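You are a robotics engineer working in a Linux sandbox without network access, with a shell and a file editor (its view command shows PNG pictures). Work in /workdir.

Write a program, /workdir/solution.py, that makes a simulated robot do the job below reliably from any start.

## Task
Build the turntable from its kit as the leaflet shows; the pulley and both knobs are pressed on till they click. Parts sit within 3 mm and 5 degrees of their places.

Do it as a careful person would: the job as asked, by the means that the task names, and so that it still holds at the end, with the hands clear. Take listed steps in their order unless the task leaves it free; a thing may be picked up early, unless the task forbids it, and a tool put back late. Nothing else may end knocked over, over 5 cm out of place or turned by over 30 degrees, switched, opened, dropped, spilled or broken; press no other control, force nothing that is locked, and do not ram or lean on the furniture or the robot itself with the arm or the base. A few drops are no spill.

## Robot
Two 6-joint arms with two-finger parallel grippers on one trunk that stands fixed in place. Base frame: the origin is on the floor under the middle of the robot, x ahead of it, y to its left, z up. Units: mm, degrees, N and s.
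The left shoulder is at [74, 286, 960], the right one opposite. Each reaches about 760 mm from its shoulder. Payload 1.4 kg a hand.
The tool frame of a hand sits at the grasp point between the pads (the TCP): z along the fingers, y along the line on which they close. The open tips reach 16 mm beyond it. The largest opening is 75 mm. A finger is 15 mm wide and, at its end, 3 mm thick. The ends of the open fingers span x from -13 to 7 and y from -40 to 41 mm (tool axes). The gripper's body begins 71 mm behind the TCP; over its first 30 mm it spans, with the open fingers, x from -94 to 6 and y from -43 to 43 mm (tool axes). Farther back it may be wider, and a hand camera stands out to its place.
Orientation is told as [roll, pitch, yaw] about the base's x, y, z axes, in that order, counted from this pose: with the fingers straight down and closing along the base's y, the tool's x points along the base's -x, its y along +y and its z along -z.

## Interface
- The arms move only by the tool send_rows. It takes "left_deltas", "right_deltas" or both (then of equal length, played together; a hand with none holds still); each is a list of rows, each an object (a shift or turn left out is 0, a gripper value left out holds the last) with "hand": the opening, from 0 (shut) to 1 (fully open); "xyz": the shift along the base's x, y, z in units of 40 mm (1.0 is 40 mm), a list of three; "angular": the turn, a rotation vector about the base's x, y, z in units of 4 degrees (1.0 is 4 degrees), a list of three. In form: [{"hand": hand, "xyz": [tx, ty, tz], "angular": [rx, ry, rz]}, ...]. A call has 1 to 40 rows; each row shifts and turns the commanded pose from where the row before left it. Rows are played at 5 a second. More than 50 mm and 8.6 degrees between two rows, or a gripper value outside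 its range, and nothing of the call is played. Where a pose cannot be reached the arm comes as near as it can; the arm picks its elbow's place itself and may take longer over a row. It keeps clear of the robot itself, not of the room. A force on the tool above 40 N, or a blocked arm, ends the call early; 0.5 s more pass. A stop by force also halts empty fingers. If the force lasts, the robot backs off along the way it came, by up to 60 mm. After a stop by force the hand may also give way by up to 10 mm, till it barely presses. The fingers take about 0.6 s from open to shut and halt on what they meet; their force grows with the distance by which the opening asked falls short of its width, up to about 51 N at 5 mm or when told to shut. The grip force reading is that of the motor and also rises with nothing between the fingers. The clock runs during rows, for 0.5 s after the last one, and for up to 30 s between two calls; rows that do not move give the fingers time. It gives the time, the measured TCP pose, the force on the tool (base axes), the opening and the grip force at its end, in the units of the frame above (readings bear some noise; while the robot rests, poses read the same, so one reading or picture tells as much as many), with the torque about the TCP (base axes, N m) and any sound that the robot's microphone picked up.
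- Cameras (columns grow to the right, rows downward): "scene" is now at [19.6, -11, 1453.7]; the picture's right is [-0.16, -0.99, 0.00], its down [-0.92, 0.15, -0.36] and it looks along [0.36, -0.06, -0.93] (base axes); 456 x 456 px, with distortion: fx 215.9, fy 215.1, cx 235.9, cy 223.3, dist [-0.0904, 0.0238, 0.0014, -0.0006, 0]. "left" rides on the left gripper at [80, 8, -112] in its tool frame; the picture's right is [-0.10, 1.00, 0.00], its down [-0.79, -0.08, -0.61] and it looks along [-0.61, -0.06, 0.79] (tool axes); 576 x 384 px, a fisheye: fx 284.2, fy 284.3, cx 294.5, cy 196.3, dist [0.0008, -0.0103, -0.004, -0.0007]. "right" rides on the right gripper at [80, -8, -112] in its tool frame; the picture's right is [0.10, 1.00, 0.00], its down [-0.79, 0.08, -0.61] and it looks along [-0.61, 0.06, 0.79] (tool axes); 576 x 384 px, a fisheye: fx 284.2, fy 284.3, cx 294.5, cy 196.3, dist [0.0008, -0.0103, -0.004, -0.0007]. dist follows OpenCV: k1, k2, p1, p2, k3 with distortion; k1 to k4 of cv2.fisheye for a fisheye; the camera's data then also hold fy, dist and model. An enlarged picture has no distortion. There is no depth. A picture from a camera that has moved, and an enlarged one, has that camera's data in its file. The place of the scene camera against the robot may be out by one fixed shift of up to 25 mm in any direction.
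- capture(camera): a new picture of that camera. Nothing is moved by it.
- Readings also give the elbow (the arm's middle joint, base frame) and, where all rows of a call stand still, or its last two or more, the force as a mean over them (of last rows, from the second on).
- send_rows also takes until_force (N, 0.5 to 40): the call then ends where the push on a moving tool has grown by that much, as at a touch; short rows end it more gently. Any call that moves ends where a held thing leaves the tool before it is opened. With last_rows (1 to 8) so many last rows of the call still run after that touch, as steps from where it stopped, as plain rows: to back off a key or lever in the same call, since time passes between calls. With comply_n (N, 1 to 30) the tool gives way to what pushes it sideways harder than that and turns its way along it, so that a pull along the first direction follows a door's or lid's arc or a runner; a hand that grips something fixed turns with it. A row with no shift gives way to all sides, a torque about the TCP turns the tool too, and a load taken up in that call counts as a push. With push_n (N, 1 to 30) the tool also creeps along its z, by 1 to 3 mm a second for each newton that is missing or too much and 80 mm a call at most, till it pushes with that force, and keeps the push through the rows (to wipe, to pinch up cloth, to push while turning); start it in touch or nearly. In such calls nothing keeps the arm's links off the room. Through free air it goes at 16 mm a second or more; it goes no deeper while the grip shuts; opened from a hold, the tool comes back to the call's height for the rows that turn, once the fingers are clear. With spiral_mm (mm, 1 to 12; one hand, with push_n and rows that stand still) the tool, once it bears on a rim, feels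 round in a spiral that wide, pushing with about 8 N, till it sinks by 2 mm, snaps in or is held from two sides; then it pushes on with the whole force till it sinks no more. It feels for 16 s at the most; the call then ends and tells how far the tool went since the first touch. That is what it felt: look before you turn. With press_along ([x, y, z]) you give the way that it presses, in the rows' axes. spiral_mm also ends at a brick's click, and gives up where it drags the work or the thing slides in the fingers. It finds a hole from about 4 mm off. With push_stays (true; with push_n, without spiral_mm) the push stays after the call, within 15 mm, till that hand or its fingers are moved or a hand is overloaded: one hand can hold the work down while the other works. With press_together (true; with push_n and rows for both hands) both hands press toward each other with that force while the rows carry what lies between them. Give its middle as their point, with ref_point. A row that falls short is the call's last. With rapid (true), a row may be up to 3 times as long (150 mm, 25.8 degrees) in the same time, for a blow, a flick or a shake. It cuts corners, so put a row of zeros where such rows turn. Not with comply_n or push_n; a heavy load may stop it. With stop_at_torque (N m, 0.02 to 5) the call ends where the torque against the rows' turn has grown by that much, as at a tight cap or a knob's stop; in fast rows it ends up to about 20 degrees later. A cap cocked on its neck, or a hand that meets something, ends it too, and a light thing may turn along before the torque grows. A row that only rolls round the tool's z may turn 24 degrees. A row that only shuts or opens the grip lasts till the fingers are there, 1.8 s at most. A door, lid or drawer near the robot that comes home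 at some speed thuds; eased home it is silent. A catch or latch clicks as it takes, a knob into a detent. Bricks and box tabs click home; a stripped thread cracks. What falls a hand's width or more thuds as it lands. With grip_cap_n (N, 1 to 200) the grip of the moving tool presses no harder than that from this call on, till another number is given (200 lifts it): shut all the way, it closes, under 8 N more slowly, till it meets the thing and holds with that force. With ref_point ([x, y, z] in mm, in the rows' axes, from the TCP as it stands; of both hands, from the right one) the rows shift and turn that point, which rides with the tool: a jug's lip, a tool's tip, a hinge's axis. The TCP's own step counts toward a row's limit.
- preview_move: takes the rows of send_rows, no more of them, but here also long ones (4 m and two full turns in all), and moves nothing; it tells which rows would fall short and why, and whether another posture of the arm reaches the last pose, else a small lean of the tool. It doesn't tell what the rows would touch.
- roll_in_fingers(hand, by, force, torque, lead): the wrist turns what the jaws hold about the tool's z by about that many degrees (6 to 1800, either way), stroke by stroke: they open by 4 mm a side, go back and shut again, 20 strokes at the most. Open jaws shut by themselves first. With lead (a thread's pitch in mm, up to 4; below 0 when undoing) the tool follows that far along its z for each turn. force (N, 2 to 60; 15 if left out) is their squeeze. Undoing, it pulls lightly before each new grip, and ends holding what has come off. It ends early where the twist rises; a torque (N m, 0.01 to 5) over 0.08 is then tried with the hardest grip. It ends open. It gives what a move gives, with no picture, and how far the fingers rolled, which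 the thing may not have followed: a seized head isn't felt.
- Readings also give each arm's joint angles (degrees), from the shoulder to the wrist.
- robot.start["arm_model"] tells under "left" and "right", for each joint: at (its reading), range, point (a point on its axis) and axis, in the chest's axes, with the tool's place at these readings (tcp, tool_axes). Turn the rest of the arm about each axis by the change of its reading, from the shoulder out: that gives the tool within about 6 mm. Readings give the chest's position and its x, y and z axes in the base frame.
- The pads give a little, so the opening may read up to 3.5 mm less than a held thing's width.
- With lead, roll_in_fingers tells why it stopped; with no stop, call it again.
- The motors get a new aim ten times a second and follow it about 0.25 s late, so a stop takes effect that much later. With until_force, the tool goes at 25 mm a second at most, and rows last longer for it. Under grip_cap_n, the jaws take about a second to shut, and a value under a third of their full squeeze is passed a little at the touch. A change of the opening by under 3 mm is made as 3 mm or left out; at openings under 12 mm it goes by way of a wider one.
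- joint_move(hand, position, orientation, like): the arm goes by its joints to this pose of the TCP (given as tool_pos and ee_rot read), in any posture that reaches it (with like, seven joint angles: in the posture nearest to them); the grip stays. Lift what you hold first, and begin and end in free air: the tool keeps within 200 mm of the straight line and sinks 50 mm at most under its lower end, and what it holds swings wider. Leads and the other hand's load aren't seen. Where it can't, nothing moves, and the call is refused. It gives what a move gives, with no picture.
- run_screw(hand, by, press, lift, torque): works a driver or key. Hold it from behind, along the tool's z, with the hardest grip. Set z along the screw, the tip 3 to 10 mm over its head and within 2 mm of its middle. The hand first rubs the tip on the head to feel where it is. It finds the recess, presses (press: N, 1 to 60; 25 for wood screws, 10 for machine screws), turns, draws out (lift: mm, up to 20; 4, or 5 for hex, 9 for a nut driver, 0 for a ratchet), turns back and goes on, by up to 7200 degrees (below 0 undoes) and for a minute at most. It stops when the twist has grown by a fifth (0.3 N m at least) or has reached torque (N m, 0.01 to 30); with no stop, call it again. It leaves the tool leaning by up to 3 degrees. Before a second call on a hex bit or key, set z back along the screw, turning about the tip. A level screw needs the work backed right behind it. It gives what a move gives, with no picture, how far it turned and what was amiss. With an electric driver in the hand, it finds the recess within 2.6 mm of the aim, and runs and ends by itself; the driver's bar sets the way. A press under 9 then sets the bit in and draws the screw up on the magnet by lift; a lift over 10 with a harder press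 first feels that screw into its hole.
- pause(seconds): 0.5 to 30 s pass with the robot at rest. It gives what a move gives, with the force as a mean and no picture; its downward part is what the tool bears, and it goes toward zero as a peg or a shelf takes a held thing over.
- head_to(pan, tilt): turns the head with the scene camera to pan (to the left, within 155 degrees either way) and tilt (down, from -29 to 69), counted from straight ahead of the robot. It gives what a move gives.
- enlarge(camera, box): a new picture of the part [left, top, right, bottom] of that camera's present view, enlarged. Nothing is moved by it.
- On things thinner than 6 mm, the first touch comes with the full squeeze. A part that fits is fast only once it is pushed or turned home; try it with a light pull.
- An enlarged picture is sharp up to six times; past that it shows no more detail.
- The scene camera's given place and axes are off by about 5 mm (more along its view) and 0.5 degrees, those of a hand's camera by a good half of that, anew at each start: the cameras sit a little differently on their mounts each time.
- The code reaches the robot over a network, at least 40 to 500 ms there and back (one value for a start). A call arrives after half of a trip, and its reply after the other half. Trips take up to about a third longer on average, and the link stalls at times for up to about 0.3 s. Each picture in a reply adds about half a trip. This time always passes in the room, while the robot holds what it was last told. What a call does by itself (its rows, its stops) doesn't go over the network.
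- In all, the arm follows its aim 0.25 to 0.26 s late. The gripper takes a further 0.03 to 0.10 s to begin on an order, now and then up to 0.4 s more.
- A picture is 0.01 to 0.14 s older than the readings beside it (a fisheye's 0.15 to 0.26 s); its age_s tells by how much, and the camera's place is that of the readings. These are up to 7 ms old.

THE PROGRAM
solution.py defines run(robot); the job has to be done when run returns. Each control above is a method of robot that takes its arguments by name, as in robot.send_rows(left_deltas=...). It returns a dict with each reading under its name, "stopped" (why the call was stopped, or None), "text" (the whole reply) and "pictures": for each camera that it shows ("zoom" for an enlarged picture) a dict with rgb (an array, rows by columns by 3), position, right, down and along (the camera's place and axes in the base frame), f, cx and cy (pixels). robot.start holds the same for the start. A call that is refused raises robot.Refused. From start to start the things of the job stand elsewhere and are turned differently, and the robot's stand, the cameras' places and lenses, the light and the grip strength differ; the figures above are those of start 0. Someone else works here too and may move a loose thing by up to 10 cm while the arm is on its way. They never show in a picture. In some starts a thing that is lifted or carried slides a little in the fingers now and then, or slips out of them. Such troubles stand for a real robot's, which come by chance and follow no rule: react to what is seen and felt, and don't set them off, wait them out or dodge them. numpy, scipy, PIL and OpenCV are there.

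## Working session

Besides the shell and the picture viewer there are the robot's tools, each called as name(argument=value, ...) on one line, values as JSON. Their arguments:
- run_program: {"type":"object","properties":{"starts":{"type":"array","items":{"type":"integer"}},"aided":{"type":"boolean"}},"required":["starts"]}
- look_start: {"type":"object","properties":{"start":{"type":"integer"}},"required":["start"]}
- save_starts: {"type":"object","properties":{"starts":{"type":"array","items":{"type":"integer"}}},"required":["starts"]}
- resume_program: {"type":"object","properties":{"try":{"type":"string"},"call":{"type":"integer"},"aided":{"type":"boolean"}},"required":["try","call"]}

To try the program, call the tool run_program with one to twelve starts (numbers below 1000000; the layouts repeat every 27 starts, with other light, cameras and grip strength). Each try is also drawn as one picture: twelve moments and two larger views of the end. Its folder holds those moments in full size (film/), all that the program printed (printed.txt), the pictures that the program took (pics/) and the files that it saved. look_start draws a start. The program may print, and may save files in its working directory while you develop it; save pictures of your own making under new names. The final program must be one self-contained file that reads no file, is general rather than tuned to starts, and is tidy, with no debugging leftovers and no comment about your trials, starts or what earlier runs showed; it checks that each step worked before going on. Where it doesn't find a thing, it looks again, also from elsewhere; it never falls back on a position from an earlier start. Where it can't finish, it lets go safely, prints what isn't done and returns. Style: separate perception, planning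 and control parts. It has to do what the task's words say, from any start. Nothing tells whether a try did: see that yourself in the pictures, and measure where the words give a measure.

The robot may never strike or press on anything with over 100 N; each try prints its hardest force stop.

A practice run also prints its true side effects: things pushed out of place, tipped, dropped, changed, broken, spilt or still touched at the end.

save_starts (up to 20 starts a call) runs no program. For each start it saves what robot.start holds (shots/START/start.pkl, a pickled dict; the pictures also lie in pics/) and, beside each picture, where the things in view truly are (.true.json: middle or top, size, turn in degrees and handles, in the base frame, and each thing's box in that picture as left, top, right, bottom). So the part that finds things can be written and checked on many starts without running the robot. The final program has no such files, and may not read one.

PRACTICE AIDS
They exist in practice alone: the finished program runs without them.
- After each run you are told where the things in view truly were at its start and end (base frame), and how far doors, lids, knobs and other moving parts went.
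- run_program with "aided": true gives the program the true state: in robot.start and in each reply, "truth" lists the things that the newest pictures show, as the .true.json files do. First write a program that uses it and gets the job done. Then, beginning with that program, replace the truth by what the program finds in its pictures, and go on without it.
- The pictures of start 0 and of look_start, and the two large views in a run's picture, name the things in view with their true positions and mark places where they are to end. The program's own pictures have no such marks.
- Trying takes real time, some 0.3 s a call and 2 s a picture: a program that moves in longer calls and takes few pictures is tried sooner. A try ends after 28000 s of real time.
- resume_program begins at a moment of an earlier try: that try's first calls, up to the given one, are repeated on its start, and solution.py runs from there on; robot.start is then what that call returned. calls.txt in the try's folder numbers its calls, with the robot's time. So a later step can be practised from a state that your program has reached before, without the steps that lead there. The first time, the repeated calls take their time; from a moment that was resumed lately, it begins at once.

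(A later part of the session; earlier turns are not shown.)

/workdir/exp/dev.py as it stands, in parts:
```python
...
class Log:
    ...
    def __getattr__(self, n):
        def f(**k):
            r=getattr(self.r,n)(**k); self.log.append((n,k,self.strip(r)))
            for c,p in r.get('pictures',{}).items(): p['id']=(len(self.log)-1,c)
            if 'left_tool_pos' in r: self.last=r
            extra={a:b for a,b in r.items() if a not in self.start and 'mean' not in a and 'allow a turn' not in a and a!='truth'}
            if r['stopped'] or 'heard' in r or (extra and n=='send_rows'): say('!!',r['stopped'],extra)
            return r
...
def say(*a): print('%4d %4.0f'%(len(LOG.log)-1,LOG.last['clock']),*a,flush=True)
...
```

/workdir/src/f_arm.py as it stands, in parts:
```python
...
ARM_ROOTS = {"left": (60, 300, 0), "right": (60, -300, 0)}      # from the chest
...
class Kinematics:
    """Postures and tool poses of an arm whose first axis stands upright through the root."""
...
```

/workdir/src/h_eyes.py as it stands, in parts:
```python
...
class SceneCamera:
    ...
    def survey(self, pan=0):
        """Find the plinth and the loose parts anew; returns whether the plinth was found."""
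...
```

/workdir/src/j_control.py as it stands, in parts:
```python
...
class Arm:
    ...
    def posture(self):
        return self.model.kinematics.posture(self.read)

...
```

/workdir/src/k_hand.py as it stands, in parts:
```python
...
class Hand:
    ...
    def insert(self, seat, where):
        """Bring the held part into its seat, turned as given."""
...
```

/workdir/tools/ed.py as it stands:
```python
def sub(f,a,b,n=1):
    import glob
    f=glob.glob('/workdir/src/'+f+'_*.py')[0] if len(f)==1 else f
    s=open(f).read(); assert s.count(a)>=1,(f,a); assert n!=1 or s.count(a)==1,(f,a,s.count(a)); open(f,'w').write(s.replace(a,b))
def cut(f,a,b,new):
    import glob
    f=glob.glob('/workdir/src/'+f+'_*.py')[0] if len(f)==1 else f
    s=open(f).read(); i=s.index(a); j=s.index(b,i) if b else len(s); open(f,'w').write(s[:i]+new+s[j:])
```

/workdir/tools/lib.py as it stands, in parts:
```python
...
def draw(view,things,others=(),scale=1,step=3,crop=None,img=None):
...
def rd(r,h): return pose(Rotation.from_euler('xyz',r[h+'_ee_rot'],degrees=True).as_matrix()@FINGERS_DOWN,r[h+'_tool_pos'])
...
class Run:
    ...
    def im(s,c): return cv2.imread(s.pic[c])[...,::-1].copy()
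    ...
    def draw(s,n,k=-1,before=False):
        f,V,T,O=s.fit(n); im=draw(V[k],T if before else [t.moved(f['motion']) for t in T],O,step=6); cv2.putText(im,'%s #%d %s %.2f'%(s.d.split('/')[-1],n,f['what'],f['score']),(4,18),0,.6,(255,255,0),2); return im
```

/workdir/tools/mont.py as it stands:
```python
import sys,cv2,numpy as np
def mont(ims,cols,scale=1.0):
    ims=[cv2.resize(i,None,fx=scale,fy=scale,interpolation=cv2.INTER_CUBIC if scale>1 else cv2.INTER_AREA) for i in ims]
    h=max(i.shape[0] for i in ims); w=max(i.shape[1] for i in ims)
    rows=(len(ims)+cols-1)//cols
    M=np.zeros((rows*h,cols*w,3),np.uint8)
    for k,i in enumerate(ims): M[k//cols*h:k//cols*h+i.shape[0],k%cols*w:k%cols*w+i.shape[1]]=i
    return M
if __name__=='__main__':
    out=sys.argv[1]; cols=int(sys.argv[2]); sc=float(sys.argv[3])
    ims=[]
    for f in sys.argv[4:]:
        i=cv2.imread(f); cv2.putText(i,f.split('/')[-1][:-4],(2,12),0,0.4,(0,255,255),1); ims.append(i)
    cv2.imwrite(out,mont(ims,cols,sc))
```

run_program(starts=[5,10,12,13])

```text
start 5: the program ran to its end; ended at 698 s after 318 calls; force stops 0; side effects: none; picture: runs/012_start5/film.png
truly, at the start (base frame, mm): turntable plinth middle [415.0, 0.0, 797.0], turned -90.0 degrees; brass bearing middle [374.0, -193.0, 774.0], turned -41.0 degrees; steel spindle middle [328.0, -435.0, 793.0], turned 148.0 degrees; spoked platter middle [341.0, 358.0, 766.0], turned 3.0 degrees; cork mat middle [533.0, 371.0, 766.0], turned -176.0 degrees; record weight middle [308.0, -316.0, 772.0], turned 82.0 degrees; blue motor middle [591.0, -158.0, 782.0], turned 111.0 degrees; idler wheel middle [408.0, -381.0, 764.0], turned 32.0 degrees; arm pillar middle [253.0, 21.0, 796.0], turned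 46.0 degrees; arm rest middle [450.0, -270.0, 793.0], turned -90.0 degrees; tone arm middle [536.0, -303.0, 771.0], turned 0.0 degrees; counterweight ring middle [589.0, -301.0, 766.0], turned -175.0 degrees; brass pulley middle [446.0, -449.0, 758.0], turned 120.0 degrees; cream knob middle [340.0, -248.0, 767.0], turned 166.0 degrees; cream knob middle [489.0, -369.0, 767.0], turned -38.0 degrees; turntable kit board middle [435.0, 0.0, 766.0], turned -90.0 degrees
truly, at the end (base frame, mm): turntable plinth middle [415.0, 0.0, 797.0], turned -90.0 degrees; brass bearing middle [403.0, 35.0, 796.0], turned 88.0 degrees; steel spindle middle [403.0, 35.0, 823.0], turned 178.0 degrees; spoked platter middle [341.0, 358.0, 766.0], turned 3.0 degrees; cork mat middle [533.0, 371.0, 766.0], turned -176.0 degrees; record weight middle [308.0, -316.0, 772.0], turned 82.0 degrees; blue motor middle [500.0, 110.0, 804.0], turned 121.0 degrees; idler wheel middle [408.0, -381.0, 764.0], turned 32.0 degrees; arm pillar middle [253.0, 21.0, 796.0], turned 46.0 degrees; arm rest middle [450.0, -270.0, 793.0], turned -90.0 degrees; tone arm middle [536.0, -303.0, 771.0], turned 0.0 degrees; counterweight ring middle [589.0, -301.0, 766.0], turned -175.0 degrees; brass pulley middle [446.0, -449.0, 758.0], turned 120.0 degrees; cream knob middle [340.0, -248.0, 767.0], turned 166.0 degrees; cream knob middle [489.0, -369.0, 767.0], turned -38.0 degrees

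start 10: the program ran to its end; ended at 1435 s after 878 calls; force stops 2, the hardest at 41 N; side effects: none; picture: runs/012_start10/film.png
truly, at the start (base frame, mm): turntable plinth middle [465.0, 50.0, 797.0], turned -90.0 degrees; brass bearing middle [335.0, -268.0, 774.0], turned -119.0 degrees; steel spindle middle [429.0, -256.0, 793.0], turned 93.0 degrees; spoked platter middle [395.0, 350.0, 766.0], turned -90.0 degrees; cork mat middle [609.0, 381.0, 766.0], turned 41.0 degrees; record weight middle [349.0, -370.0, 772.0], turned -26.0 degrees; blue motor middle [633.0, 54.0, 782.0], turned -157.0 degrees; idler wheel middle [428.0, -149.0, 764.0], turned 56.0 degrees; arm pillar middle [760.0, -244.0, 764.0], turned -92.0 degrees; arm rest middle [500.0, -220.0, 793.0], turned -90.0 degrees; tone arm middle [586.0, -253.0, 771.0], turned 0.0 degrees; counterweight ring middle [340.0, -132.0, 766.0], turned 168.0 degrees; brass pulley middle [532.0, -353.0, 767.0], turned 157.0 degrees; cream knob middle [309.0, -212.0, 767.0], turned -40.0 degrees; cream knob middle [658.0, -106.0, 767.0], turned 85.0 degrees; turntable kit board middle [485.0, 50.0, 766.0], turned -90.0 degrees
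truly, at the end (base frame, mm): turntable plinth middle [465.0, 51.0, 797.0], turned -90.0 degrees; steel spindle middle [453.0, 85.0, 823.0], turned 131.0 degrees; spoked platter middle [453.0, 86.0, 822.0], turned -90.0 degrees; cork mat middle [454.0, 85.0, 836.0], turned 1.0 degrees; record weight middle [349.0, -370.0, 772.0], turned -26.0 degrees; blue motor middle [550.0, 160.0, 804.0], turned -137.0 degrees; idler wheel middle [526.0, 157.0, 822.0], turned 87.0 degrees; arm pillar middle [405.0, -330.0, 773.0], turned -149.0 degrees; arm rest middle [446.0, -57.0, 815.0], turned -89.0 degrees; tone arm middle [586.0, -253.0, 771.0], turned 0.0 degrees; counterweight ring middle [436.0, 456.0, 766.0], turned -137.0 degrees; brass pulley middle [550.0, 160.0, 823.0], turned -144.0 degrees; cream knob middle [373.0, 179.0, 809.0], turned -70.0 degrees; cream knob middle [373.0, -21.0, 809.0], turned 104.0 degrees

start 12: the program ran to its end; ended at 1472 s after 1210 calls; force stops 0; side effects: none; picture: runs/012_start12/film.png
truly, at the start (base frame, mm): turntable plinth middle [483.0, -33.0, 797.0], turned -163.0 degrees; brass bearing middle [400.0, -225.0, 774.0], turned 121.0 degrees; steel spindle middle [321.0, -489.0, 793.0], turned -174.0 degrees; spoked platter middle [398.0, 292.0, 766.0], turned 68.0 degrees; cork mat middle [642.0, 319.0, 766.0], turned -133.0 degrees; record weight middle [360.0, -414.0, 772.0], turned 70.0 degrees; blue motor middle [307.0, -252.0, 782.0], turned -97.0 degrees; idler wheel middle [291.0, -424.0, 763.0], turned 2.0 degrees; arm pillar middle [661.0, -389.0, 796.0], turned -176.0 degrees; arm rest middle [500.0, -320.0, 793.0], turned -90.0 degrees; tone arm middle [586.0, -353.0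, 771.0], turned 0.0 degrees; counterweight ring middle [523.0, -446.0, 766.0], turned 132.0 degrees; cream knob middle [445.0, -500.0, 762.0], turned -155.0 degrees; cream knob middle [454.0, -291.0, 767.0], turned -110.0 degrees; turntable kit board middle [485.0, -50.0, 766.0], turned -90.0 degrees
truly, at the end (base frame, mm): turntable plinth middle [482.0, -30.0, 797.0], turned -163.0 degrees; steel spindle middle [513.0, -8.0, 823.0], turned -164.0 degrees; spoked platter middle [513.0, -8.0, 822.0], turned 17.0 degrees; cork mat middle [513.0, -9.0, 836.0], turned -166.0 degrees; record weight middle [512.0, -8.0, 857.0], turned -94.0 degrees; blue motor middle [611.0, -79.0, 804.0], turned 149.0 degrees; idler wheel middle [602.0, -56.0, 822.0], turned 121.0 degrees; arm pillar middle [397.0, -121.0, 818.0], turned -152.0 degrees; arm rest middle [373.0, -42.0, 815.0], turned 17.0 degrees; tone arm middle [421.0, -63.0, 845.0], turned 152.0 degrees; counterweight ring middle [407.0, -149.0, 806.0], turned 159.0 degrees; brass pulley middle [611.0, -79.0, 823.0], turned -88.0 degrees; cream knob middle [578.0, 95.0, 809.0], turned -26.0 degrees; cream knob middle [386.0, 37.0, 809.0], turned -134.0 degrees

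start 13: the program ran to its end; ended at 176 s after 94 calls; force stops 0; side effects: none; picture: runs/012_start13/film.png
truly, at the start (base frame, mm): turntable plinth middle [463.0, -11.0, 797.0], turned -87.0 degrees; brass bearing middle [251.0, 103.0, 774.0], turned -117.0 degrees; steel spindle middle [377.0, -209.0, 770.0], turned -78.0 degrees; spoked platter middle [345.0, 300.0, 766.0], turned -90.0 degrees; cork mat middle [628.0, 308.0, 766.0], turned 75.0 degrees; record weight middle [269.0, -421.0, 772.0], turned -177.0 degrees; blue motor middle [347.0, -477.0, 766.0], turned -4.0 degrees; idler wheel middle [612.0, -344.0, 764.0], turned 91.0 degrees; arm pillar middle [253.0, -156.0, 796.0], turned -14.0 degrees; arm rest middle [450.0, -270.0, 793.0], turned -90.0 degrees; tone arm middle [536.0, -303.0, 771.0], turned 0.0 degrees; counterweight ring middle [293.0, -79.0, 766.0], turned -99.0 degrees; brass pulley middle [246.0, -296.0, 767.0], turned 117.0 degrees; cream knob middle [381.0, -364.0, 767.0], turned 156.0 degrees; cream knob middle [596.0, -263.0, 767.0], turned -68.0 degrees; turntable kit board middle [435.0, 0.0, 766.0], turned -90.0 degrees
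truly, at the end (base frame, mm): turntable plinth middle [463.0, -11.0, 797.0], turned -87.0 degrees; brass bearing middle [449.0, 23.0, 796.0], turned -68.0 degrees; steel spindle middle [377.0, -209.0, 770.0], turned -78.0 degrees; spoked platter middle [345.0, 300.0, 766.0], turned -90.0 degrees; cork mat middle [628.0, 308.0, 766.0], turned 75.0 degrees; record weight middle [269.0, -421.0, 772.0], turned -177.0 degrees; blue motor middle [347.0, -477.0, 766.0], turned -4.0 degrees; idler wheel middle [612.0, -344.0, 764.0], turned 91.0 degrees; arm pillar middle [253.0, -156.0, 796.0], turned -14.0 degrees; arm rest middle [450.0, -270.0, 793.0], turned -90.0 degrees; tone arm middle [536.0, -303.0, 771.0], turned 0.0 degrees; counterweight ring middle [293.0, -79.0, 766.0], turned -99.0 degrees; brass pulley middle [246.0, -296.0, 767.0], turned 117.0 degrees; cream knob middle [381.0, -364.0, 767.0], turned 156.0 degrees; cream knob middle [596.0, -263.0, 767.0], turned -68.0 degrees
```

```bash
cd /workdir; cat > tools/ev.sh <<'E'
# events of runs: sh tools/ev.sh 012
cd /workdir; for d in runs/$1*; do echo "== $d"; grep -E "SETBACK|!!|SEARCH|SPIRAL|LACK|Error|Traceback|File |Not done|built|sit right|be found|cpu|MISSING \['" $d/printed.txt | grep -v "None {'heard': 'snap'}" | sed -E 's/survey True.*MISSING/survey MISSING/' | cut -c1-${2:-170}; done
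E
sh tools/ev.sh 012
```

```text
== runs/012_start10
  81  151 SETBACK the motor is no longer where it was
 144  252 !! stopped in row 4 (left hand): the held thing left the tool; the commanded pose is now the measured one {'stopped in row 4 (left hand)': 'the held thing left 
 145  253 SETBACK the motor slipped out of the fingers
 283  456 !! stopped in row 2 (right hand): it sank and bears again, or is held from two sides; the commanded pose is now the measured one {'the right tool went since the
 284  457   SPIRAL
 318  518 !! None {'the right tool went since the first touch': [2.3, 0.5, -3.9]}
 318  518   SPIRAL
 334  540 !! stopped in row 3 (right hand): the force on the tool passed its limit at 40 N (the readings are from after the stop); the commanded pose is now the measured 
 336  544 !! None {'stops so far': '1, the hardest at 40 N'}
 340  548 !! None {'stops so far': '1, the hardest at 40 N'}
 343  551 !! None {'stops so far': '1, the hardest at 40 N'}
 346  554 !! None {'stops so far': '1, the hardest at 40 N'}
 349  556 !! None {'stops so far': '1, the hardest at 40 N'}
 352  560 !! None {'stops so far': '1, the hardest at 40 N'}
 355  563 !! None {'stops so far': '1, the hardest at 40 N'}
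 358  571 !! stopped in row 2 (right hand): it sank and bears again, or is held from two sides; the commanded pose is now the measured one {'the right tool went since the
 359  573   SPIRAL
 362  577 !! None {'stops so far': '1, the hardest at 40 N'}
 365  580 !! None {'stops so far': '1, the hardest at 40 N'}
 368  583 !! None {'stops so far': '1, the hardest at 40 N'}
 371  602 !! None {'the right tool went since the first touch': [-2.9, -7.5, 17.9], 'stops so far': '1, the hardest at 40 N'}
 371  602   SPIRAL
 374  606 !! None {'stops so far': '1, the hardest at 40 N'}
 377  615 !! stopped in row 2 (right hand): it sank and bears again, or is held from two sides; the commanded pose is now the measured one {'the right tool went since the
 378  616   SPIRAL
 381  621 !! None {'stops so far': '1, the hardest at 40 N'}
 384  624 !! None {'stops so far': '1, the hardest at 40 N'}
 387  628 !! None {'stops so far': '1, the hardest at 40 N'}
 391  632 !! None {'stops so far': '1, the hardest at 40 N'}
 394  634 !! None {'stops so far': '1, the hardest at 40 N'}
 397  637 !! None {'stops so far': '1, the hardest at 40 N'}
 400  640 !! None {'stops so far': '1, the hardest at 40 N'}
 403  643 !! None {'stops so far': '1, the hardest at 40 N'}
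 406  646 !! None {'stops so far': '1, the hardest at 40 N'}
 409  666 !! None {'the right tool went since the first touch': [3.1, 1.2, -4.6], 'stops so far': '1, the hardest at 40 N'}
 409  666   SPIRAL
 412  670 !! None {'stops so far': '1, the hardest at 40 N'}
 415  673 !! None {'stops so far': '1, the hardest at 40 N'}
 416  674 !! None {'stops so far': '1, the hardest at 40 N'}
 417  676 !! None {'stops so far': '1, the hardest at 40 N'}
 418  677 !! None {'stops so far': '1, the hardest at 40 N'}
 419  678 !! None {'stops so far': '1, the hardest at 40 N'}
 420  680 !! None {'stops so far': '1, the hardest at 40 N'}
 421  682 !! None {'stops so far': '1, the hardest at 40 N'}
 422  683 !! None {'stops so far': '1, the hardest at 40 N'}
 423  684 !! stopped in row 3 (right hand): the force on the tool passed its limit at 41 N (the readings are from after the stop); the commanded pose is now the measured 
 425  689 !! None {'stops so far': '2, the hardest at 41 N'}
 427  689 SETBACK the pulley doesn't go home
 428  693 !! None {'stops so far': '2, the hardest at 41 N'}
 429  727 !! None {'stops so far': '2, the hardest at 41 N'}
 432  730 !! None {'stops so far': '2, the hardest at 41 N'}
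 435  734 !! None {'stops so far': '2, the hardest at 41 N'}
 438  736 !! None {'stops so far': '2, the hardest at 41 N'}
 441  739 !! None {'stops so far': '2, the hardest at 41 N'}
 442  741 !! None {'stops so far': '2, the hardest at 41 N'}
 443  743 !! None {'stops so far': '2, the hardest at 41 N'}
 446  753 !! None {'stops so far': '2, the hardest at 41 N'}
 447  759 !! None {'stops so far': '2, the hardest at 41 N'}
 460  799 !! None {'stops so far': '2, the hardest at 41 N'}
 463  803 !! None {'stops so far': '2, the hardest at 41 N'}
 466  806 !! None {'stops so far': '2, the hardest at 41 N'}
 469  809 !! None {'stops so far': '2, the hardest at 41 N'}
 472  811 !! None {'stops so far': '2, the hardest at 41 N'}
 475  814 !! None {'stops so far': '2, the hardest at 41 N'}
 476  816 !! None {'stops so far': '2, the hardest at 41 N'}
 479  822 !! None {'stops so far': '2, the hardest at 41 N'}
 483  826 !! None {'stops so far': '2, the hardest at 41 N'}
 486  829 !! None {'stops so far': '2, the hardest at 41 N'}
 489  832 !! None {'stops so far': '2, the hardest at 41 N'}
 492  836 !! None {'stops so far': '2, the hardest at 41 N'}
 495  839 !! None {'stops so far': '2, the hardest at 41 N'}
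 496  840 !! None {'heard': 'snap', 'stops so far': '2, the hardest at 41 N'}
 497  842 !! None {'stops so far': '2, the hardest at 41 N'}
 498  843 !! None {'stops so far': '2, the hardest at 41 N'}
 499  845 !! None {'stops so far': '2, the hardest at 41 N'}
 502  853 !! None {'stops so far': '2, the hardest at 41 N'}
 505  857 !! None {'stops so far': '2, the hardest at 41 N'}
 508  860 !! None {'stops so far': '2, the hardest at 41 N'}
 511  863 !! None {'stops so far': '2, the hardest at 41 N'}
 512  866 !! None {'stops so far': '2, the hardest at 41 N'}
 515  872 !! None {'stops so far': '2, the hardest at 41 N'}
 519  876 !! None {'stops so far': '2, the hardest at 41 N'}
 522  879 !! None {'stops so far': '2, the hardest at 41 N'}
 525  882 !! None {'stops so far': '2, the hardest at 41 N'}
 528  901 !! None {'the left tool went since the first touch': [0.2, 0.3, -0.3], 'stops so far': '2, the hardest at 41 N'}
 528  901   SPIRAL
 531  905 !! None {'stops so far': '2, the hardest at 41 N'}
 535  905 SETBACK the knob can't be made out in the fingers
 536  911 !! None {'stops so far': '2, the hardest at 41 N'}
 537  920 !! None {'stops so far': '2, the hardest at 41 N'}
 540  923 !! None {'stops so far': '2, the hardest at 41 N'}
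 543  927 !! None {'stops so far': '2, the hardest at 41 N'}
 546  930 !! None {'stops so far': '2, the hardest at 41 N'}
 549  933 !! None {'stops so far': '2, the hardest at 41 N'}
 550  935 !! None {'stops so far': '2, the hardest at 41 N'}
 551  937 !! None {'stops so far': '2, the hardest at 41 N'}
 554  944 !! None {'stops so far': '2, the hardest at 41 N'}
 567  979 !! None {'stops so far': '2, the hardest at 41 N'}
 570  983 !! None {'stops so far': '2, the hardest at 41 N'}
 573  986 !! None {'stops so far': '2, the hardest at 41 N'}
 576  989 !! None {'stops so far': '2, the hardest at 41 N'}
 577  991 !! None {'stops so far': '2, the hardest at 41 N'}
 580  998 !! None {'stops so far': '2, the hardest at 41 N'}
 584 1002 !! None {'stops so far': '2, the hardest at 41 N'}
 587 1005 !! None {'stops so far': '2, the hardest at 41 N'}
 590 1008 !! None {'stops so far': '2, the hardest at 41 N'}
 593 1012 !! None {'stops so far': '2, the hardest at 41 N'}
 596 1015 !! None {'stops so far': '2, the hardest at 41 N'}
 597 1016 !! None {'stops so far': '2, the hardest at 41 N'}
 598 1018 !! None {'heard': 'snap', 'stops so far': '2, the hardest at 41 N'}
 599 1019 !! None {'stops so far': '2, the hardest at 41 N'}
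 600 1021 !! None {'stops so far': '2, the hardest at 41 N'}
 601 1023 !! None {'stops so far': '2, the hardest at 41 N'}
 604 1030 !! None {'stops so far': '2, the hardest at 41 N'}
 607 1034 !! None {'stops so far': '2, the hardest at 41 N'}
 610 1037 !! None {'stops so far': '2, the hardest at 41 N'}
 613 1040 !! None {'stops so far': '2, the hardest at 41 N'}
 616 1042 !! None {'stops so far': '2, the hardest at 41 N'}
 619 1045 !! None {'stops so far': '2, the hardest at 41 N'}
 622 1047 !! None {'stops so far': '2, the hardest at 41 N'}
 625 1050 !! None {'stops so far': '2, the hardest at 41 N'}
 626 1053 !! None {'stops so far': '2, the hardest at 41 N'}
 629 1059 !! None {'stops so far': '2, the hardest at 41 N'}
 632 1062 !! None {'stops so far': '2, the hardest at 41 N'}
 636 1066 !! None {'stops so far': '2, the hardest at 41 N'}
 639 1068 !! None {'stops so far': '2, the hardest at 41 N'}
 642 1071 !! None {'stops so far': '2, the hardest at 41 N'}
 645 1074 !! None {'stops so far': '2, the hardest at 41 N'}
 648 1077 !! None {'stops so far': '2, the hardest at 41 N'}
 651 1081 !! None {'stops so far': '2, the hardest at 41 N'}
 654 1084 !! None {'stops so far': '2, the hardest at 41 N'}
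 655 1085 !! None {'heard': 'snap', 'stops so far': '2, the hardest at 41 N'}
 656 1086 !! None {'stops so far': '2, the hardest at 41 N'}
 657 1088 !! None {'stops so far': '2, the hardest at 41 N'}
 658 1090 !! None {'stops so far': '2, the hardest at 41 N'}
 661 1101 !! None {'stops so far': '2, the hardest at 41 N'}
 662 1110 !! None {'stops so far': '2, the hardest at 41 N'}
 663 1114 !! None {'stops so far': '2, the hardest at 41 N'}
 666 1118 !! None {'stops so far': '2, the hardest at 41 N'}
 669 1122 !! None {'stops so far': '2, the hardest at 41 N'}
 672 1124 !! None {'stops so far': '2, the hardest at 41 N'}
 675 1127 !! None {'stops so far': '2, the hardest at 41 N'}
 676 1130 !! None {'stops so far': '2, the hardest at 41 N'}
 679 1136 !! None {'stops so far': '2, the hardest at 41 N'}
 683 1139 !! None {'stops so far': '2, the hardest at 41 N'}
 686 1143 !! None {'stops so far': '2, the hardest at 41 N'}
 689 1146 !! None {'stops so far': '2, the hardest at 41 N'}
 692 1150 !! None {'stops so far': '2, the hardest at 41 N'}
 695 1153 !! None {'stops so far': '2, the hardest at 41 N'}
 698 1156 !! None {'stops so far': '2, the hardest at 41 N'}
 699 1157 !! None {'stops so far': '2, the hardest at 41 N'}
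 700 1159 !! None {'stops so far': '2, the hardest at 41 N'}
 703 1166 !! None {'stops so far': '2, the hardest at 41 N'}
 706 1170 !! None {'stops so far': '2, the hardest at 41 N'}
 709 1173 !! None {'stops so far': '2, the hardest at 41 N'}
 712 1176 !! None {'stops so far': '2, the hardest at 41 N'}
 713 1178 !! None {'stops so far': '2, the hardest at 41 N'}
 716 1185 !! None {'stops so far': '2, the hardest at 41 N'}
 720 1189 !! None {'stops so far': '2, the hardest at 41 N'}
 723 1192 !! None {'stops so far': '2, the hardest at 41 N'}
 726 1196 !! None {'stops so far': '2, the hardest at 41 N'}
 729 1200 !! None {'stops so far': '2, the hardest at 41 N'}
 732 1205 !! None {'stops so far': '2, the hardest at 41 N'}
 735 1208 !! None {'stops so far': '2, the hardest at 41 N'}
 738 1211 !! None {'stops so far': '2, the hardest at 41 N'}
 739 1213 !! None {'stops so far': '2, the hardest at 41 N'}
 740 1215 !! None {'stops so far': '2, the hardest at 41 N'}
 743 1223 !! None {'stops so far': '2, the hardest at 41 N'}
 746 1226 !! None {'stops so far': '2, the hardest at 41 N'}
 749 1229 !! None {'stops so far': '2, the hardest at 41 N'}
 752 1232 !! None {'stops so far': '2, the hardest at 41 N'}
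 755 1235 !! None {'stops so far': '2, the hardest at 41 N'}
 756 1237 !! None {'stops so far': '2, the hardest at 41 N'}
 759 1244 !! None {'stops so far': '2, the hardest at 41 N'}
 763 1248 !! None {'stops so far': '2, the hardest at 41 N'}
 766 1250 !! None {'stops so far': '2, the hardest at 41 N'}
 769 1254 !! None {'stops so far': '2, the hardest at 41 N'}
 772 1258 !! None {'stops so far': '2, the hardest at 41 N'}
 775 1262 !! None {'stops so far': '2, the hardest at 41 N'}
 778 1265 !! None {'stops so far': '2, the hardest at 41 N'}
 779 1267 !! None {'stops so far': '2, the hardest at 41 N'}
 780 1269 !! None {'stops so far': '2, the hardest at 41 N'}
 783 1279 !! None {'stops so far': '2, the hardest at 41 N'}
 784 1286 !! None {'stops so far': '2, the hardest at 41 N'}
 787 1289 !! None {'stops so far': '2, the hardest at 41 N'}
 790 1293 !! None {'stops so far': '2, the hardest at 41 N'}
 793 1296 !! None {'stops so far': '2, the hardest at 41 N'}
 794 1298 !! None {'stops so far': '2, the hardest at 41 N'}
 797 1303 !! None {'stops so far': '2, the hardest at 41 N'}
 801 1307 !! None {'stops so far': '2, the hardest at 41 N'}
 804 1310 !! None {'stops so far': '2, the hardest at 41 N'}
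 807 1314 !! None {'stops so far': '2, the hardest at 41 N'}
 810 1319 !! None {'stops so far': '2, the hardest at 41 N'}
 813 1322 !! None {'stops so far': '2, the hardest at 41 N'}
 814 1323 !! None {'stops so far': '2, the hardest at 41 N'}
 815 1326 !! None {'stops so far': '2, the hardest at 41 N'}
 818 1355 !! None {'stops so far': '2, the hardest at 41 N'}
 821 1358 !! None {'stops so far': '2, the hardest at 41 N'}
 824 1362 !! None {'stops so far': '2, the hardest at 41 N'}
 827 1365 !! None {'stops so far': '2, the hardest at 41 N'}
 828 1367 !! None {'stops so far': '2, the hardest at 41 N'}
 831 1375 !! None {'stops so far': '2, the hardest at 41 N'}
 831 1375   travel LACK 14.9
 834 1379 !! None {'stops so far': '2, the hardest at 41 N'}
 837 1382 !! None {'stops so far': '2, the hardest at 41 N'}
 840 1384 !! None {'stops so far': '2, the hardest at 41 N'}
 841 1386 !! None {'stops so far': '2, the hardest at 41 N'}
 842 1388 !! None {'stops so far': '2, the hardest at 41 N'}
 845 1396 !! None {'stops so far': '2, the hardest at 41 N'}
 848 1399 !! None {'stops so far': '2, the hardest at 41 N'}
 851 1402 !! None {'stops so far': '2, the hardest at 41 N'}
 854 1405 !! None {'stops so far': '2, the hardest at 41 N'}
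 857 1408 !! None {'stops so far': '2, the hardest at 41 N'}
 858 1410 !! None {'stops so far': '2, the hardest at 41 N'}
 861 1413 !! stopped in row 8 (right hand): the held thing left the tool; the commanded pose is now the measured one {'heard': 'thud', 'stops so far': '2, the hardest at 
 862 1415 SETBACK the pillar slipped out of the fingers
 863 1417 !! None {'stops so far': '2, the hardest at 41 N'}
 864 1420 !! None {'right hand out of reach, approached as far as the arm can': 'row 9 (row 9: joint 4 at its end (1 is at the shoulder); short by 20.0 mm and 0.0 degrees
 864 1420 SETBACK the right hand didn't get where it was to go
 865 1421 !! None {'right hand out of reach, approached as far as the arm can': 'row 1 (row 1: joint 4 at its end (1 is at the shoulder); short by 13.0 mm and 0.0 degrees
 865 1421 SETBACK the right hand didn't get where it was to go
 866 1422 !! None {'right hand out of reach, approached as far as the arm can': 'row 1 (row 1: joint 4 at its end (1 is at the shoulder); short by 13.0 mm and 0.0 degrees
 866 1422 SETBACK the right hand didn't get where it was to go
 867 1423 !! None {'right hand out of reach, approached as far as the arm can': 'row 1 (row 1: joint 4 at its end (1 is at the shoulder); short by 11.0 mm and 0.0 degrees
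 867 1423 SETBACK the right hand didn't get where it was to go
 868 1424 !! None {'right hand out of reach, approached as far as the arm can': 'row 1 (row 1: joint 4 at its end (1 is at the shoulder); short by 10.0 mm and 0.0 degrees
 868 1424 SETBACK the right hand didn't get where it was to go
 869 1425 !! None {'right hand out of reach, approached as far as the arm can': 'row 1 (row 1: joint 4 at its end (1 is at the shoulder); short by 9.0 mm and 0.0 degrees)
 869 1425 SETBACK the right hand didn't get where it was to go
 870 1426 !! None {'right hand out of reach, approached as far as the arm can': 'row 1 (row 1: joint 4 at its end (1 is at the shoulder); short by 8.0 mm and 0.0 degrees)
 870 1426 SETBACK the right hand didn't get where it was to go
 871 1427 !! None {'right hand out of reach, approached as far as the arm can': 'row 1 (row 1: joint 4 at its end (1 is at the shoulder); short by 15.0 mm and 0.0 degrees
 871 1427 SETBACK the right hand didn't get where it was to go
 872 1428 !! None {'right hand out of reach, approached as far as the arm can': 'row 1 (row 1: joint 4 at its end (1 is at the shoulder); short by 13.0 mm and 0.0 degrees
 872 1428 SETBACK the right hand didn't get where it was to go
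 873 1429 !! None {'right hand out of reach, approached as far as the arm can': 'row 1 (row 1: joint 4 at its end (1 is at the shoulder); short by 14.0 mm and 0.0 degrees
 873 1429 SETBACK the right hand didn't get where it was to go
 874 1430 !! None {'right hand out of reach, approached as far as the arm can': 'row 1 (row 1: joint 4 at its end (1 is at the shoulder); short by 14.0 mm and 0.0 degrees
 874 1430 SETBACK the right hand didn't get where it was to go
 875 1431 !! None {'right hand out of reach, approached as far as the arm can': 'row 1 (row 1: joint 4 at its end (1 is at the shoulder); short by 13.0 mm and 0.0 degrees
 875 1431 SETBACK the right hand didn't get where it was to go
 876 1432 !! None {'right hand out of reach, approached as far as the arm can': 'row 1 (row 1: joint 4 at its end (1 is at the shoulder); short by 12.0 mm and 0.0 degrees
 876 1432 SETBACK the right hand didn't get where it was to go
 877 1434 !! None {'right hand out of reach, approached as far as the arm can': 'row 1 (row 1: joint 4 at its end (1 is at the shoulder); short by 12.0 mm and 0.0 degrees
 877 1434 SETBACK the right hand didn't get where it was to go
 878 1435 !! None {'right hand out of reach, approached as far as the arm can': 'row 1 (row 1: joint 4 at its end (1 is at the shoulder); short by 12.0 mm and 0.0 degrees
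 878 1435 SETBACK the right hand didn't get where it was to go
Not done: pillar, tone arm, weight, ring
 878 1435 cpu 250
== runs/012_start12
 310  360 !! None {'the right tool went since the first touch': [-1.6, -0.2, -0.9]}
 310  360   SPIRAL
 347  403 !! None {'the right tool went since the first touch': [0.1, 0.2, 0.1]}
 347  403   SPIRAL
 378  440 !! None {'the right tool went since the first touch': [0.1, 0.1, 0.1]}
 378  440   SPIRAL
 406  476 !! None {'the right tool went since the first touch': [-1.8, 0.4, -1.2]}
 406  476   SPIRAL
 417  484 SETBACK the idler doesn't go home
 479  601 !! None {'the right tool went since the first touch': [0.1, 0.4, -0.1]}
 479  601   SPIRAL
 507  632 !! None {'the right tool went since the first touch': [0.1, 0.2, -0.1]}
 507  632   SPIRAL
idler: doesn't sit right
 578  712 !! None {'the left tool went since the first touch': [-0.3, 0.1, 0.3]}
 578  712   SPIRAL
 606  745 !! None {'the left tool went since the first touch': [-0.1, 0.0, 0.1]}
 606  745   SPIRAL
 634  777 !! None {'the left tool went since the first touch': [0.2, -0.2, -0.3]}
 634  777   SPIRAL
 662  810 !! None {'the left tool went since the first touch': [-0.3, 0.0, 0.2]}
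 662  810   SPIRAL
 667  812 SETBACK the idler doesn't go home
1018 1241 !! None {'the right tool went since the first touch': [0.1, -0.3, 1.2]}
1018 1241   SPIRAL
1052 1280 !! None {'the right tool went since the first touch': [-0.3, -0.3, 1.0]}
1052 1280   SPIRAL
1092 1323 !! None {'the right tool went since the first touch': [-0.1, -0.2, 1.0]}
1092 1323   SPIRAL
1129 1364 !! None {'the right tool went since the first touch': [0.0, -0.4, 1.7]}
1129 1364   SPIRAL
1140 1374 SETBACK the ring doesn't go home
The turntable is built.
1210 1472 cpu 296
== runs/012_start13
  78  159 !! None {'right hand out of reach, approached as far as the arm can': 'row 15 (row 15: joint 4 at its end (1 is at the shoulder); short by 5.0 mm and 4.0 degree
  78  159 SETBACK the right hand didn't get where it was to go
  79  160 !! None {'right hand out of reach, approached as far as the arm can': 'row 1 (row 1: joint 4 at its end (1 is at the shoulder); short by 9.0 mm and 0.0 degrees)
  79  160 SETBACK the right hand didn't get where it was to go
  80  161 !! None {'right hand out of reach, approached as far as the arm can': 'row 1 (row 1: joint 4 at its end (1 is at the shoulder); short by 10.0 mm and 0.0 degrees
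  80  161 SETBACK the right hand didn't get where it was to go
  81  162 !! None {'right hand out of reach, approached as far as the arm can': 'row 1 (row 1: joint 4 at its end (1 is at the shoulder); short by 8.0 mm and 0.0 degrees)
  81  162 SETBACK the right hand didn't get where it was to go
  82  163 !! None {'right hand out of reach, approached as far as the arm can': 'row 1 (row 1: joint 4 at its end (1 is at the shoulder); short by 8.0 mm and 0.0 degrees)
  82  163 SETBACK the right hand didn't get where it was to go
  83  164 !! None {'right hand out of reach, approached as far as the arm can': 'row 1 (row 1: joint 4 at its end (1 is at the shoulder); short by 16.0 mm and 0.0 degrees
  83  164 SETBACK the right hand didn't get where it was to go
  84  165 !! None {'right hand out of reach, approached as far as the arm can': 'row 1 (row 1: joint 4 at its end (1 is at the shoulder); short by 12.0 mm and 0.0 degrees
  84  165 SETBACK the right hand didn't get where it was to go
  85  166 !! None {'right hand out of reach, approached as far as the arm can': 'row 1 (row 1: joint 4 at its end (1 is at the shoulder); short by 13.0 mm and 0.0 degrees
  85  166 SETBACK the right hand didn't get where it was to go
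  86  167 !! None {'right hand out of reach, approached as far as the arm can': 'row 1 (row 1: joint 4 at its end (1 is at the shoulder); short by 12.0 mm and 0.0 degrees
  86  167 SETBACK the right hand didn't get where it was to go
  87  168 !! None {'right hand out of reach, approached as far as the arm can': 'row 1 (row 1: joint 4 at its end (1 is at the shoulder); short by 10.0 mm and 0.0 degrees
  87  168 SETBACK the right hand didn't get where it was to go
  88  170 !! None {'right hand out of reach, approached as far as the arm can': 'row 1 (row 1: joint 4 at its end (1 is at the shoulder); short by 10.0 mm and 0.0 degrees
  88  170 SETBACK the right hand didn't get where it was to go
  89  171 !! None {'right hand out of reach, approached as far as the arm can': 'row 1 (row 1: joint 4 at its end (1 is at the shoulder); short by 10.0 mm and 0.0 degrees
  89  171 SETBACK the right hand didn't get where it was to go
  90  172 !! None {'right hand out of reach, approached as far as the arm can': 'row 1 (row 1: joint 4 at its end (1 is at the shoulder); short by 8.0 mm and 0.0 degrees)
  90  172 SETBACK the right hand didn't get where it was to go
  91  173 !! None {'right hand out of reach, approached as far as the arm can': 'row 1 (row 1: joint 4 at its end (1 is at the shoulder); short by 8.0 mm and 0.0 degrees)
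  91  173 SETBACK the right hand didn't get where it was to go
  92  174 !! None {'right hand out of reach, approached as far as the arm can': 'row 1 (row 1: joint 4 at its end (1 is at the shoulder); short by 9.0 mm and 0.0 degrees)
  92  174 SETBACK the right hand didn't get where it was to go
  93  175 !! None {'right hand out of reach, approached as far as the arm can': 'row 1 (row 1: joint 4 at its end (1 is at the shoulder); short by 9.0 mm and 0.0 degrees)
  93  175 SETBACK the right hand didn't get where it was to go
  94  176 !! None {'right hand out of reach, approached as far as the arm can': 'row 1 (row 1: joint 4 at its end (1 is at the shoulder); short by 8.0 mm and 0.0 degrees)
  94  176 SETBACK the right hand didn't get where it was to go
Not done: motor, spindle, pulley, tone knob, volume knob, idler, platter, mat, rest, pillar, tone arm, weight, ring
  94  176 cpu 29
== runs/012_start5
 155  228 SETBACK the pulley can't be gripped where it seems to be
 172  265 SETBACK the pulley isn't where it was seen
 186  276 survey MISSING ['pulley']
 189  310   SEARCH [106. -75.  26.] 1s  MISSING ['pulley']
 193  329   SEARCH [142.  81.  26.] 1s  MISSING ['pulley']
 197  348   SEARCH [   4. -381.    6.] 2s pulley [  13 -448    2] t13 0.47 MISSING []
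 210  397 SETBACK the pulley looks different from each side
 224  408 survey MISSING ['pulley']
 227  431   SEARCH [  -2. -159.   26.] 2s  MISSING ['pulley']
 231  445   SEARCH [ 124. -267.    6.] 2s  MISSING ['pulley']
 235  460   SEARCH [-74. 381.   6.] 2s  MISSING ['pulley']
 239  474   SEARCH [-110.  -27.   26.] 2s  MISSING ['pulley']
 243  490   SEARCH [-158. -183.   26.] 1s  MISSING ['pulley']
 246  496   SEARCH [ 202. -417.    6.] 2s  MISSING ['pulley']
 249  505   SEARCH [-20. 105.  26.] 1s  MISSING ['pulley']
 253  522   SEARCH [214. 237.   6.] 1s  MISSING ['pulley']
 257  534   SEARCH [-152. -411.    6.] 1s  MISSING ['pulley']
 261  546   SEARCH [-152.  177.   26.] 2s  MISSING ['pulley']
 264  554   SEARCH [238. 411.   6.] 1s  MISSING ['pulley']
 267  560   SEARCH [ 22. 255.   6.] 2s  MISSING ['pulley']
 271  577   SEARCH [  46. -459.    6.] 2s pulley [  13 -451    1] t19 0.46 MISSING []
 285  632 SETBACK the pulley looks different from each side
 299  644 survey MISSING ['pulley']
 302  673   SEARCH [-176.  411.    6.] 1s pulley [-86 484   1] t76 0.57 MISSING []
 305  682 SETBACK the pulley isn't where it was seen
 307  688 !! None {'left hand out of reach, approached as far as the arm can': 'row 10 (row 10: joint 4 at its end (1 is at the shoulder); short by 19.0 mm and 0.0 degree
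 307  688 SETBACK the left hand didn't get where it was to go
 308  689 !! None {'left hand out of reach, approached as far as the arm can': 'row 1 (row 1: joint 4 at its end (1 is at the shoulder); short by 8.0 mm and 0.0 degrees)'
 308  689 SETBACK the left hand didn't get where it was to go
 309  690 !! None {'left hand out of reach, approached as far as the arm can': 'row 1 (row 1: joint 4 at its end (1 is at the shoulder); short by 8.0 mm and 0.0 degrees)'
 309  690 SETBACK the left hand didn't get where it was to go
 310  690 !! None {'left hand out of reach, approached as far as the arm can': 'row 1 (row 1: joint 4 at its end (1 is at the shoulder); short by 8.0 mm and 0.0 degrees)'
 310  690 SETBACK the left hand didn't get where it was to go
 311  691 !! None {'left hand out of reach, approached as far as the arm can': 'row 1 (row 1: joint 4 at its end (1 is at the shoulder); short by 16.0 mm and 0.0 degrees)
 311  691 SETBACK the left hand didn't get where it was to go
 312  692 !! None {'left hand out of reach, approached as far as the arm can': 'row 1 (row 1: joint 4 at its end (1 is at the shoulder); short by 17.0 mm and 0.0 degrees)
 312  692 SETBACK the left hand didn't get where it was to go
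 313  693 !! None {'left hand out of reach, approached as far as the arm can': 'row 1 (row 1: joint 4 at its end (1 is at the shoulder); short by 14.0 mm and 0.0 degrees)
 313  693 SETBACK the left hand didn't get where it was to go
 314  694 !! None {'left hand out of reach, approached as far as the arm can': 'row 1 (row 1: joint 4 at its end (1 is at the shoulder); short by 14.0 mm and 0.0 degrees)
 314  694 SETBACK the left hand didn't get where it was to go
 315  695 !! None {'left hand out of reach, approached as far as the arm can': 'row 1 (row 1: joint 4 at its end (1 is at the shoulder); short by 14.0 mm and 0.0 degrees)
 315  695 SETBACK the left hand didn't get where it was to go
 316  696 !! None {'left hand out of reach, approached as far as the arm can': 'row 1 (row 1: joint 4 at its end (1 is at the shoulder); short by 13.0 mm and 0.0 degrees)
 316  696 SETBACK the left hand didn't get where it was to go
 317  697 !! None {'left hand out of reach, approached as far as the arm can': 'row 1 (row 1: joint 4 at its end (1 is at the shoulder); short by 12.0 mm and 0.0 degrees)
 317  697 SETBACK the left hand didn't get where it was to go
 318  698 !! None {'left hand out of reach, approached as far as the arm can': 'row 1 (row 1: joint 4 at its end (1 is at the shoulder); short by 12.0 mm and 0.0 degrees)
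 318  698 SETBACK the left hand didn't get where it was to go
Not done: pulley, tone knob, volume knob, idler, platter, mat, rest, pillar, tone arm, weight, ring
 318  698 cpu 163
```

```bash
cd /workdir
python3 - <<'E'
exec(open('/workdir/tools/ed.py').read())
sub('/workdir/exp/dev.py',"and a!='truth'}","and a not in('truth','stops so far') and 'stopped in' not in a}")
sub('/workdir/exp/dev.py',"say('!!',r['stopped'],extra)","say('!!',(r['stopped'] or '')[:75],*extra.values())")
E
cat > tools/ev.sh <<'E'
# events of runs: sh tools/ev.sh 012
cd /workdir; for d in runs/$1*; do echo "== $d"; grep -E "SETBACK|!!|SPIRAL|LACK|Error|Traceback|File |Not done|built|sit right|be found|cpu|survey.*MISSING \['" $d/printed.txt | grep -vE "!! +snap$|stops so far|first touch|it sank|!! +\[" | sed -E 's/survey True.*MISSING/survey MISSING/; s/ +/ /g' | cut -c1-${2:-100} | uniq -f2 -c | sed -E 's/^ +1 //; s/^ +([0-9]+) /\1x/' | head -${3:-22}; done
E
cat > tools/sh.sh <<'E'
# log lines of calls a..b: sh tools/sh.sh 012_start5 a b [exclude regex] [width]
awk -v a=$2 -v b=$3 '$1+0>=a && $1+0<=b' /workdir/runs/$1/printed.txt | grep -vE "stops so far|${4:-^XX}" | sed -E 's/ +/ /g; s/\[ /[/g; s/ \]/]/g' | cut -c1-${5:-150}
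E
python3 - <<'E'
import sys; sys.path.insert(0,'/workdir/tools')
from lib import *
R=Run('012_start13')
for c in (77,78,79):
    n,k,r=R.log[c]; print(c,len(k.get('right_deltas',[])),r['right_joint angles'],r['right_tool_pos'])
print(R.log[78][2]['text'].split('\n')[-3:],[l for l in R.log[78][2]['text'].split('\n') if 'reach' in l])
K=Kinematics(np.add(r['chest position'],ARM_ROOTS['right'])); print(K.posture(rd(R.log[78][2],'right')))
E
sh tools/sh.sh 012_start13 72 78
```

```text
77 0 [-54.9, 5.0, 0.0, 95.9, 79.1, 89.8, -54.8] [185.8, -540.6, 995.2]
78 40 [-59.1, 5.8, 0.0, 105.6, 87.7, 77.2, -6.5] [179.0, -436.2, 979.2]
79 17 [-59.1, 5.5, 0.0, 106.0, 87.7, 77.2, -6.5] [177.6, -434.7, 979.1]
['chest position: [0.0, 0.1, 960.0]', 'chest axes: [[1.0, 0.0, 0.0], [0.0, 1.0, 0.0], [0.0, 0.0, 1.0]]', 'head pan, tilt: [0.0, 68.8]'] ['right hand out of reach, approached as far as the arm can: row 15 (row 15: joint 4 at its end (1 is at the shoulder); short by 5.0 mm and 4.0 degrees)']
[-59.07   5.86 105.54  87.66  12.81  -6.52]
 75 145 loc #45 0.59/608 [12.6 22.3 84.6] d [0.1 -0.5 -1.4] 0.2 F [0.2 -0.5 -0.7] gap 48.3
 76 145 check bearing True #46 0.75/394 [-0.4 -0.2 0.5] 0.4
 76 145 leg motor right [23. -0. 28.8] ax[-50. 0.] lean 39 cost 8.0 b 0 0.1s
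 76 145 leg motor right [23. -0. 28.8] ax[-50. 0.] lean 39 cost 8.0 b 0 0.1s
 78 159 !! None {'right hand out of reach, approached as far as the arm can': 'row 15 (row 15: joint 4 at its end (1 is at the shoulder); short by 5.0
 78 159 SETBACK the right hand didn't get where it was to go
```

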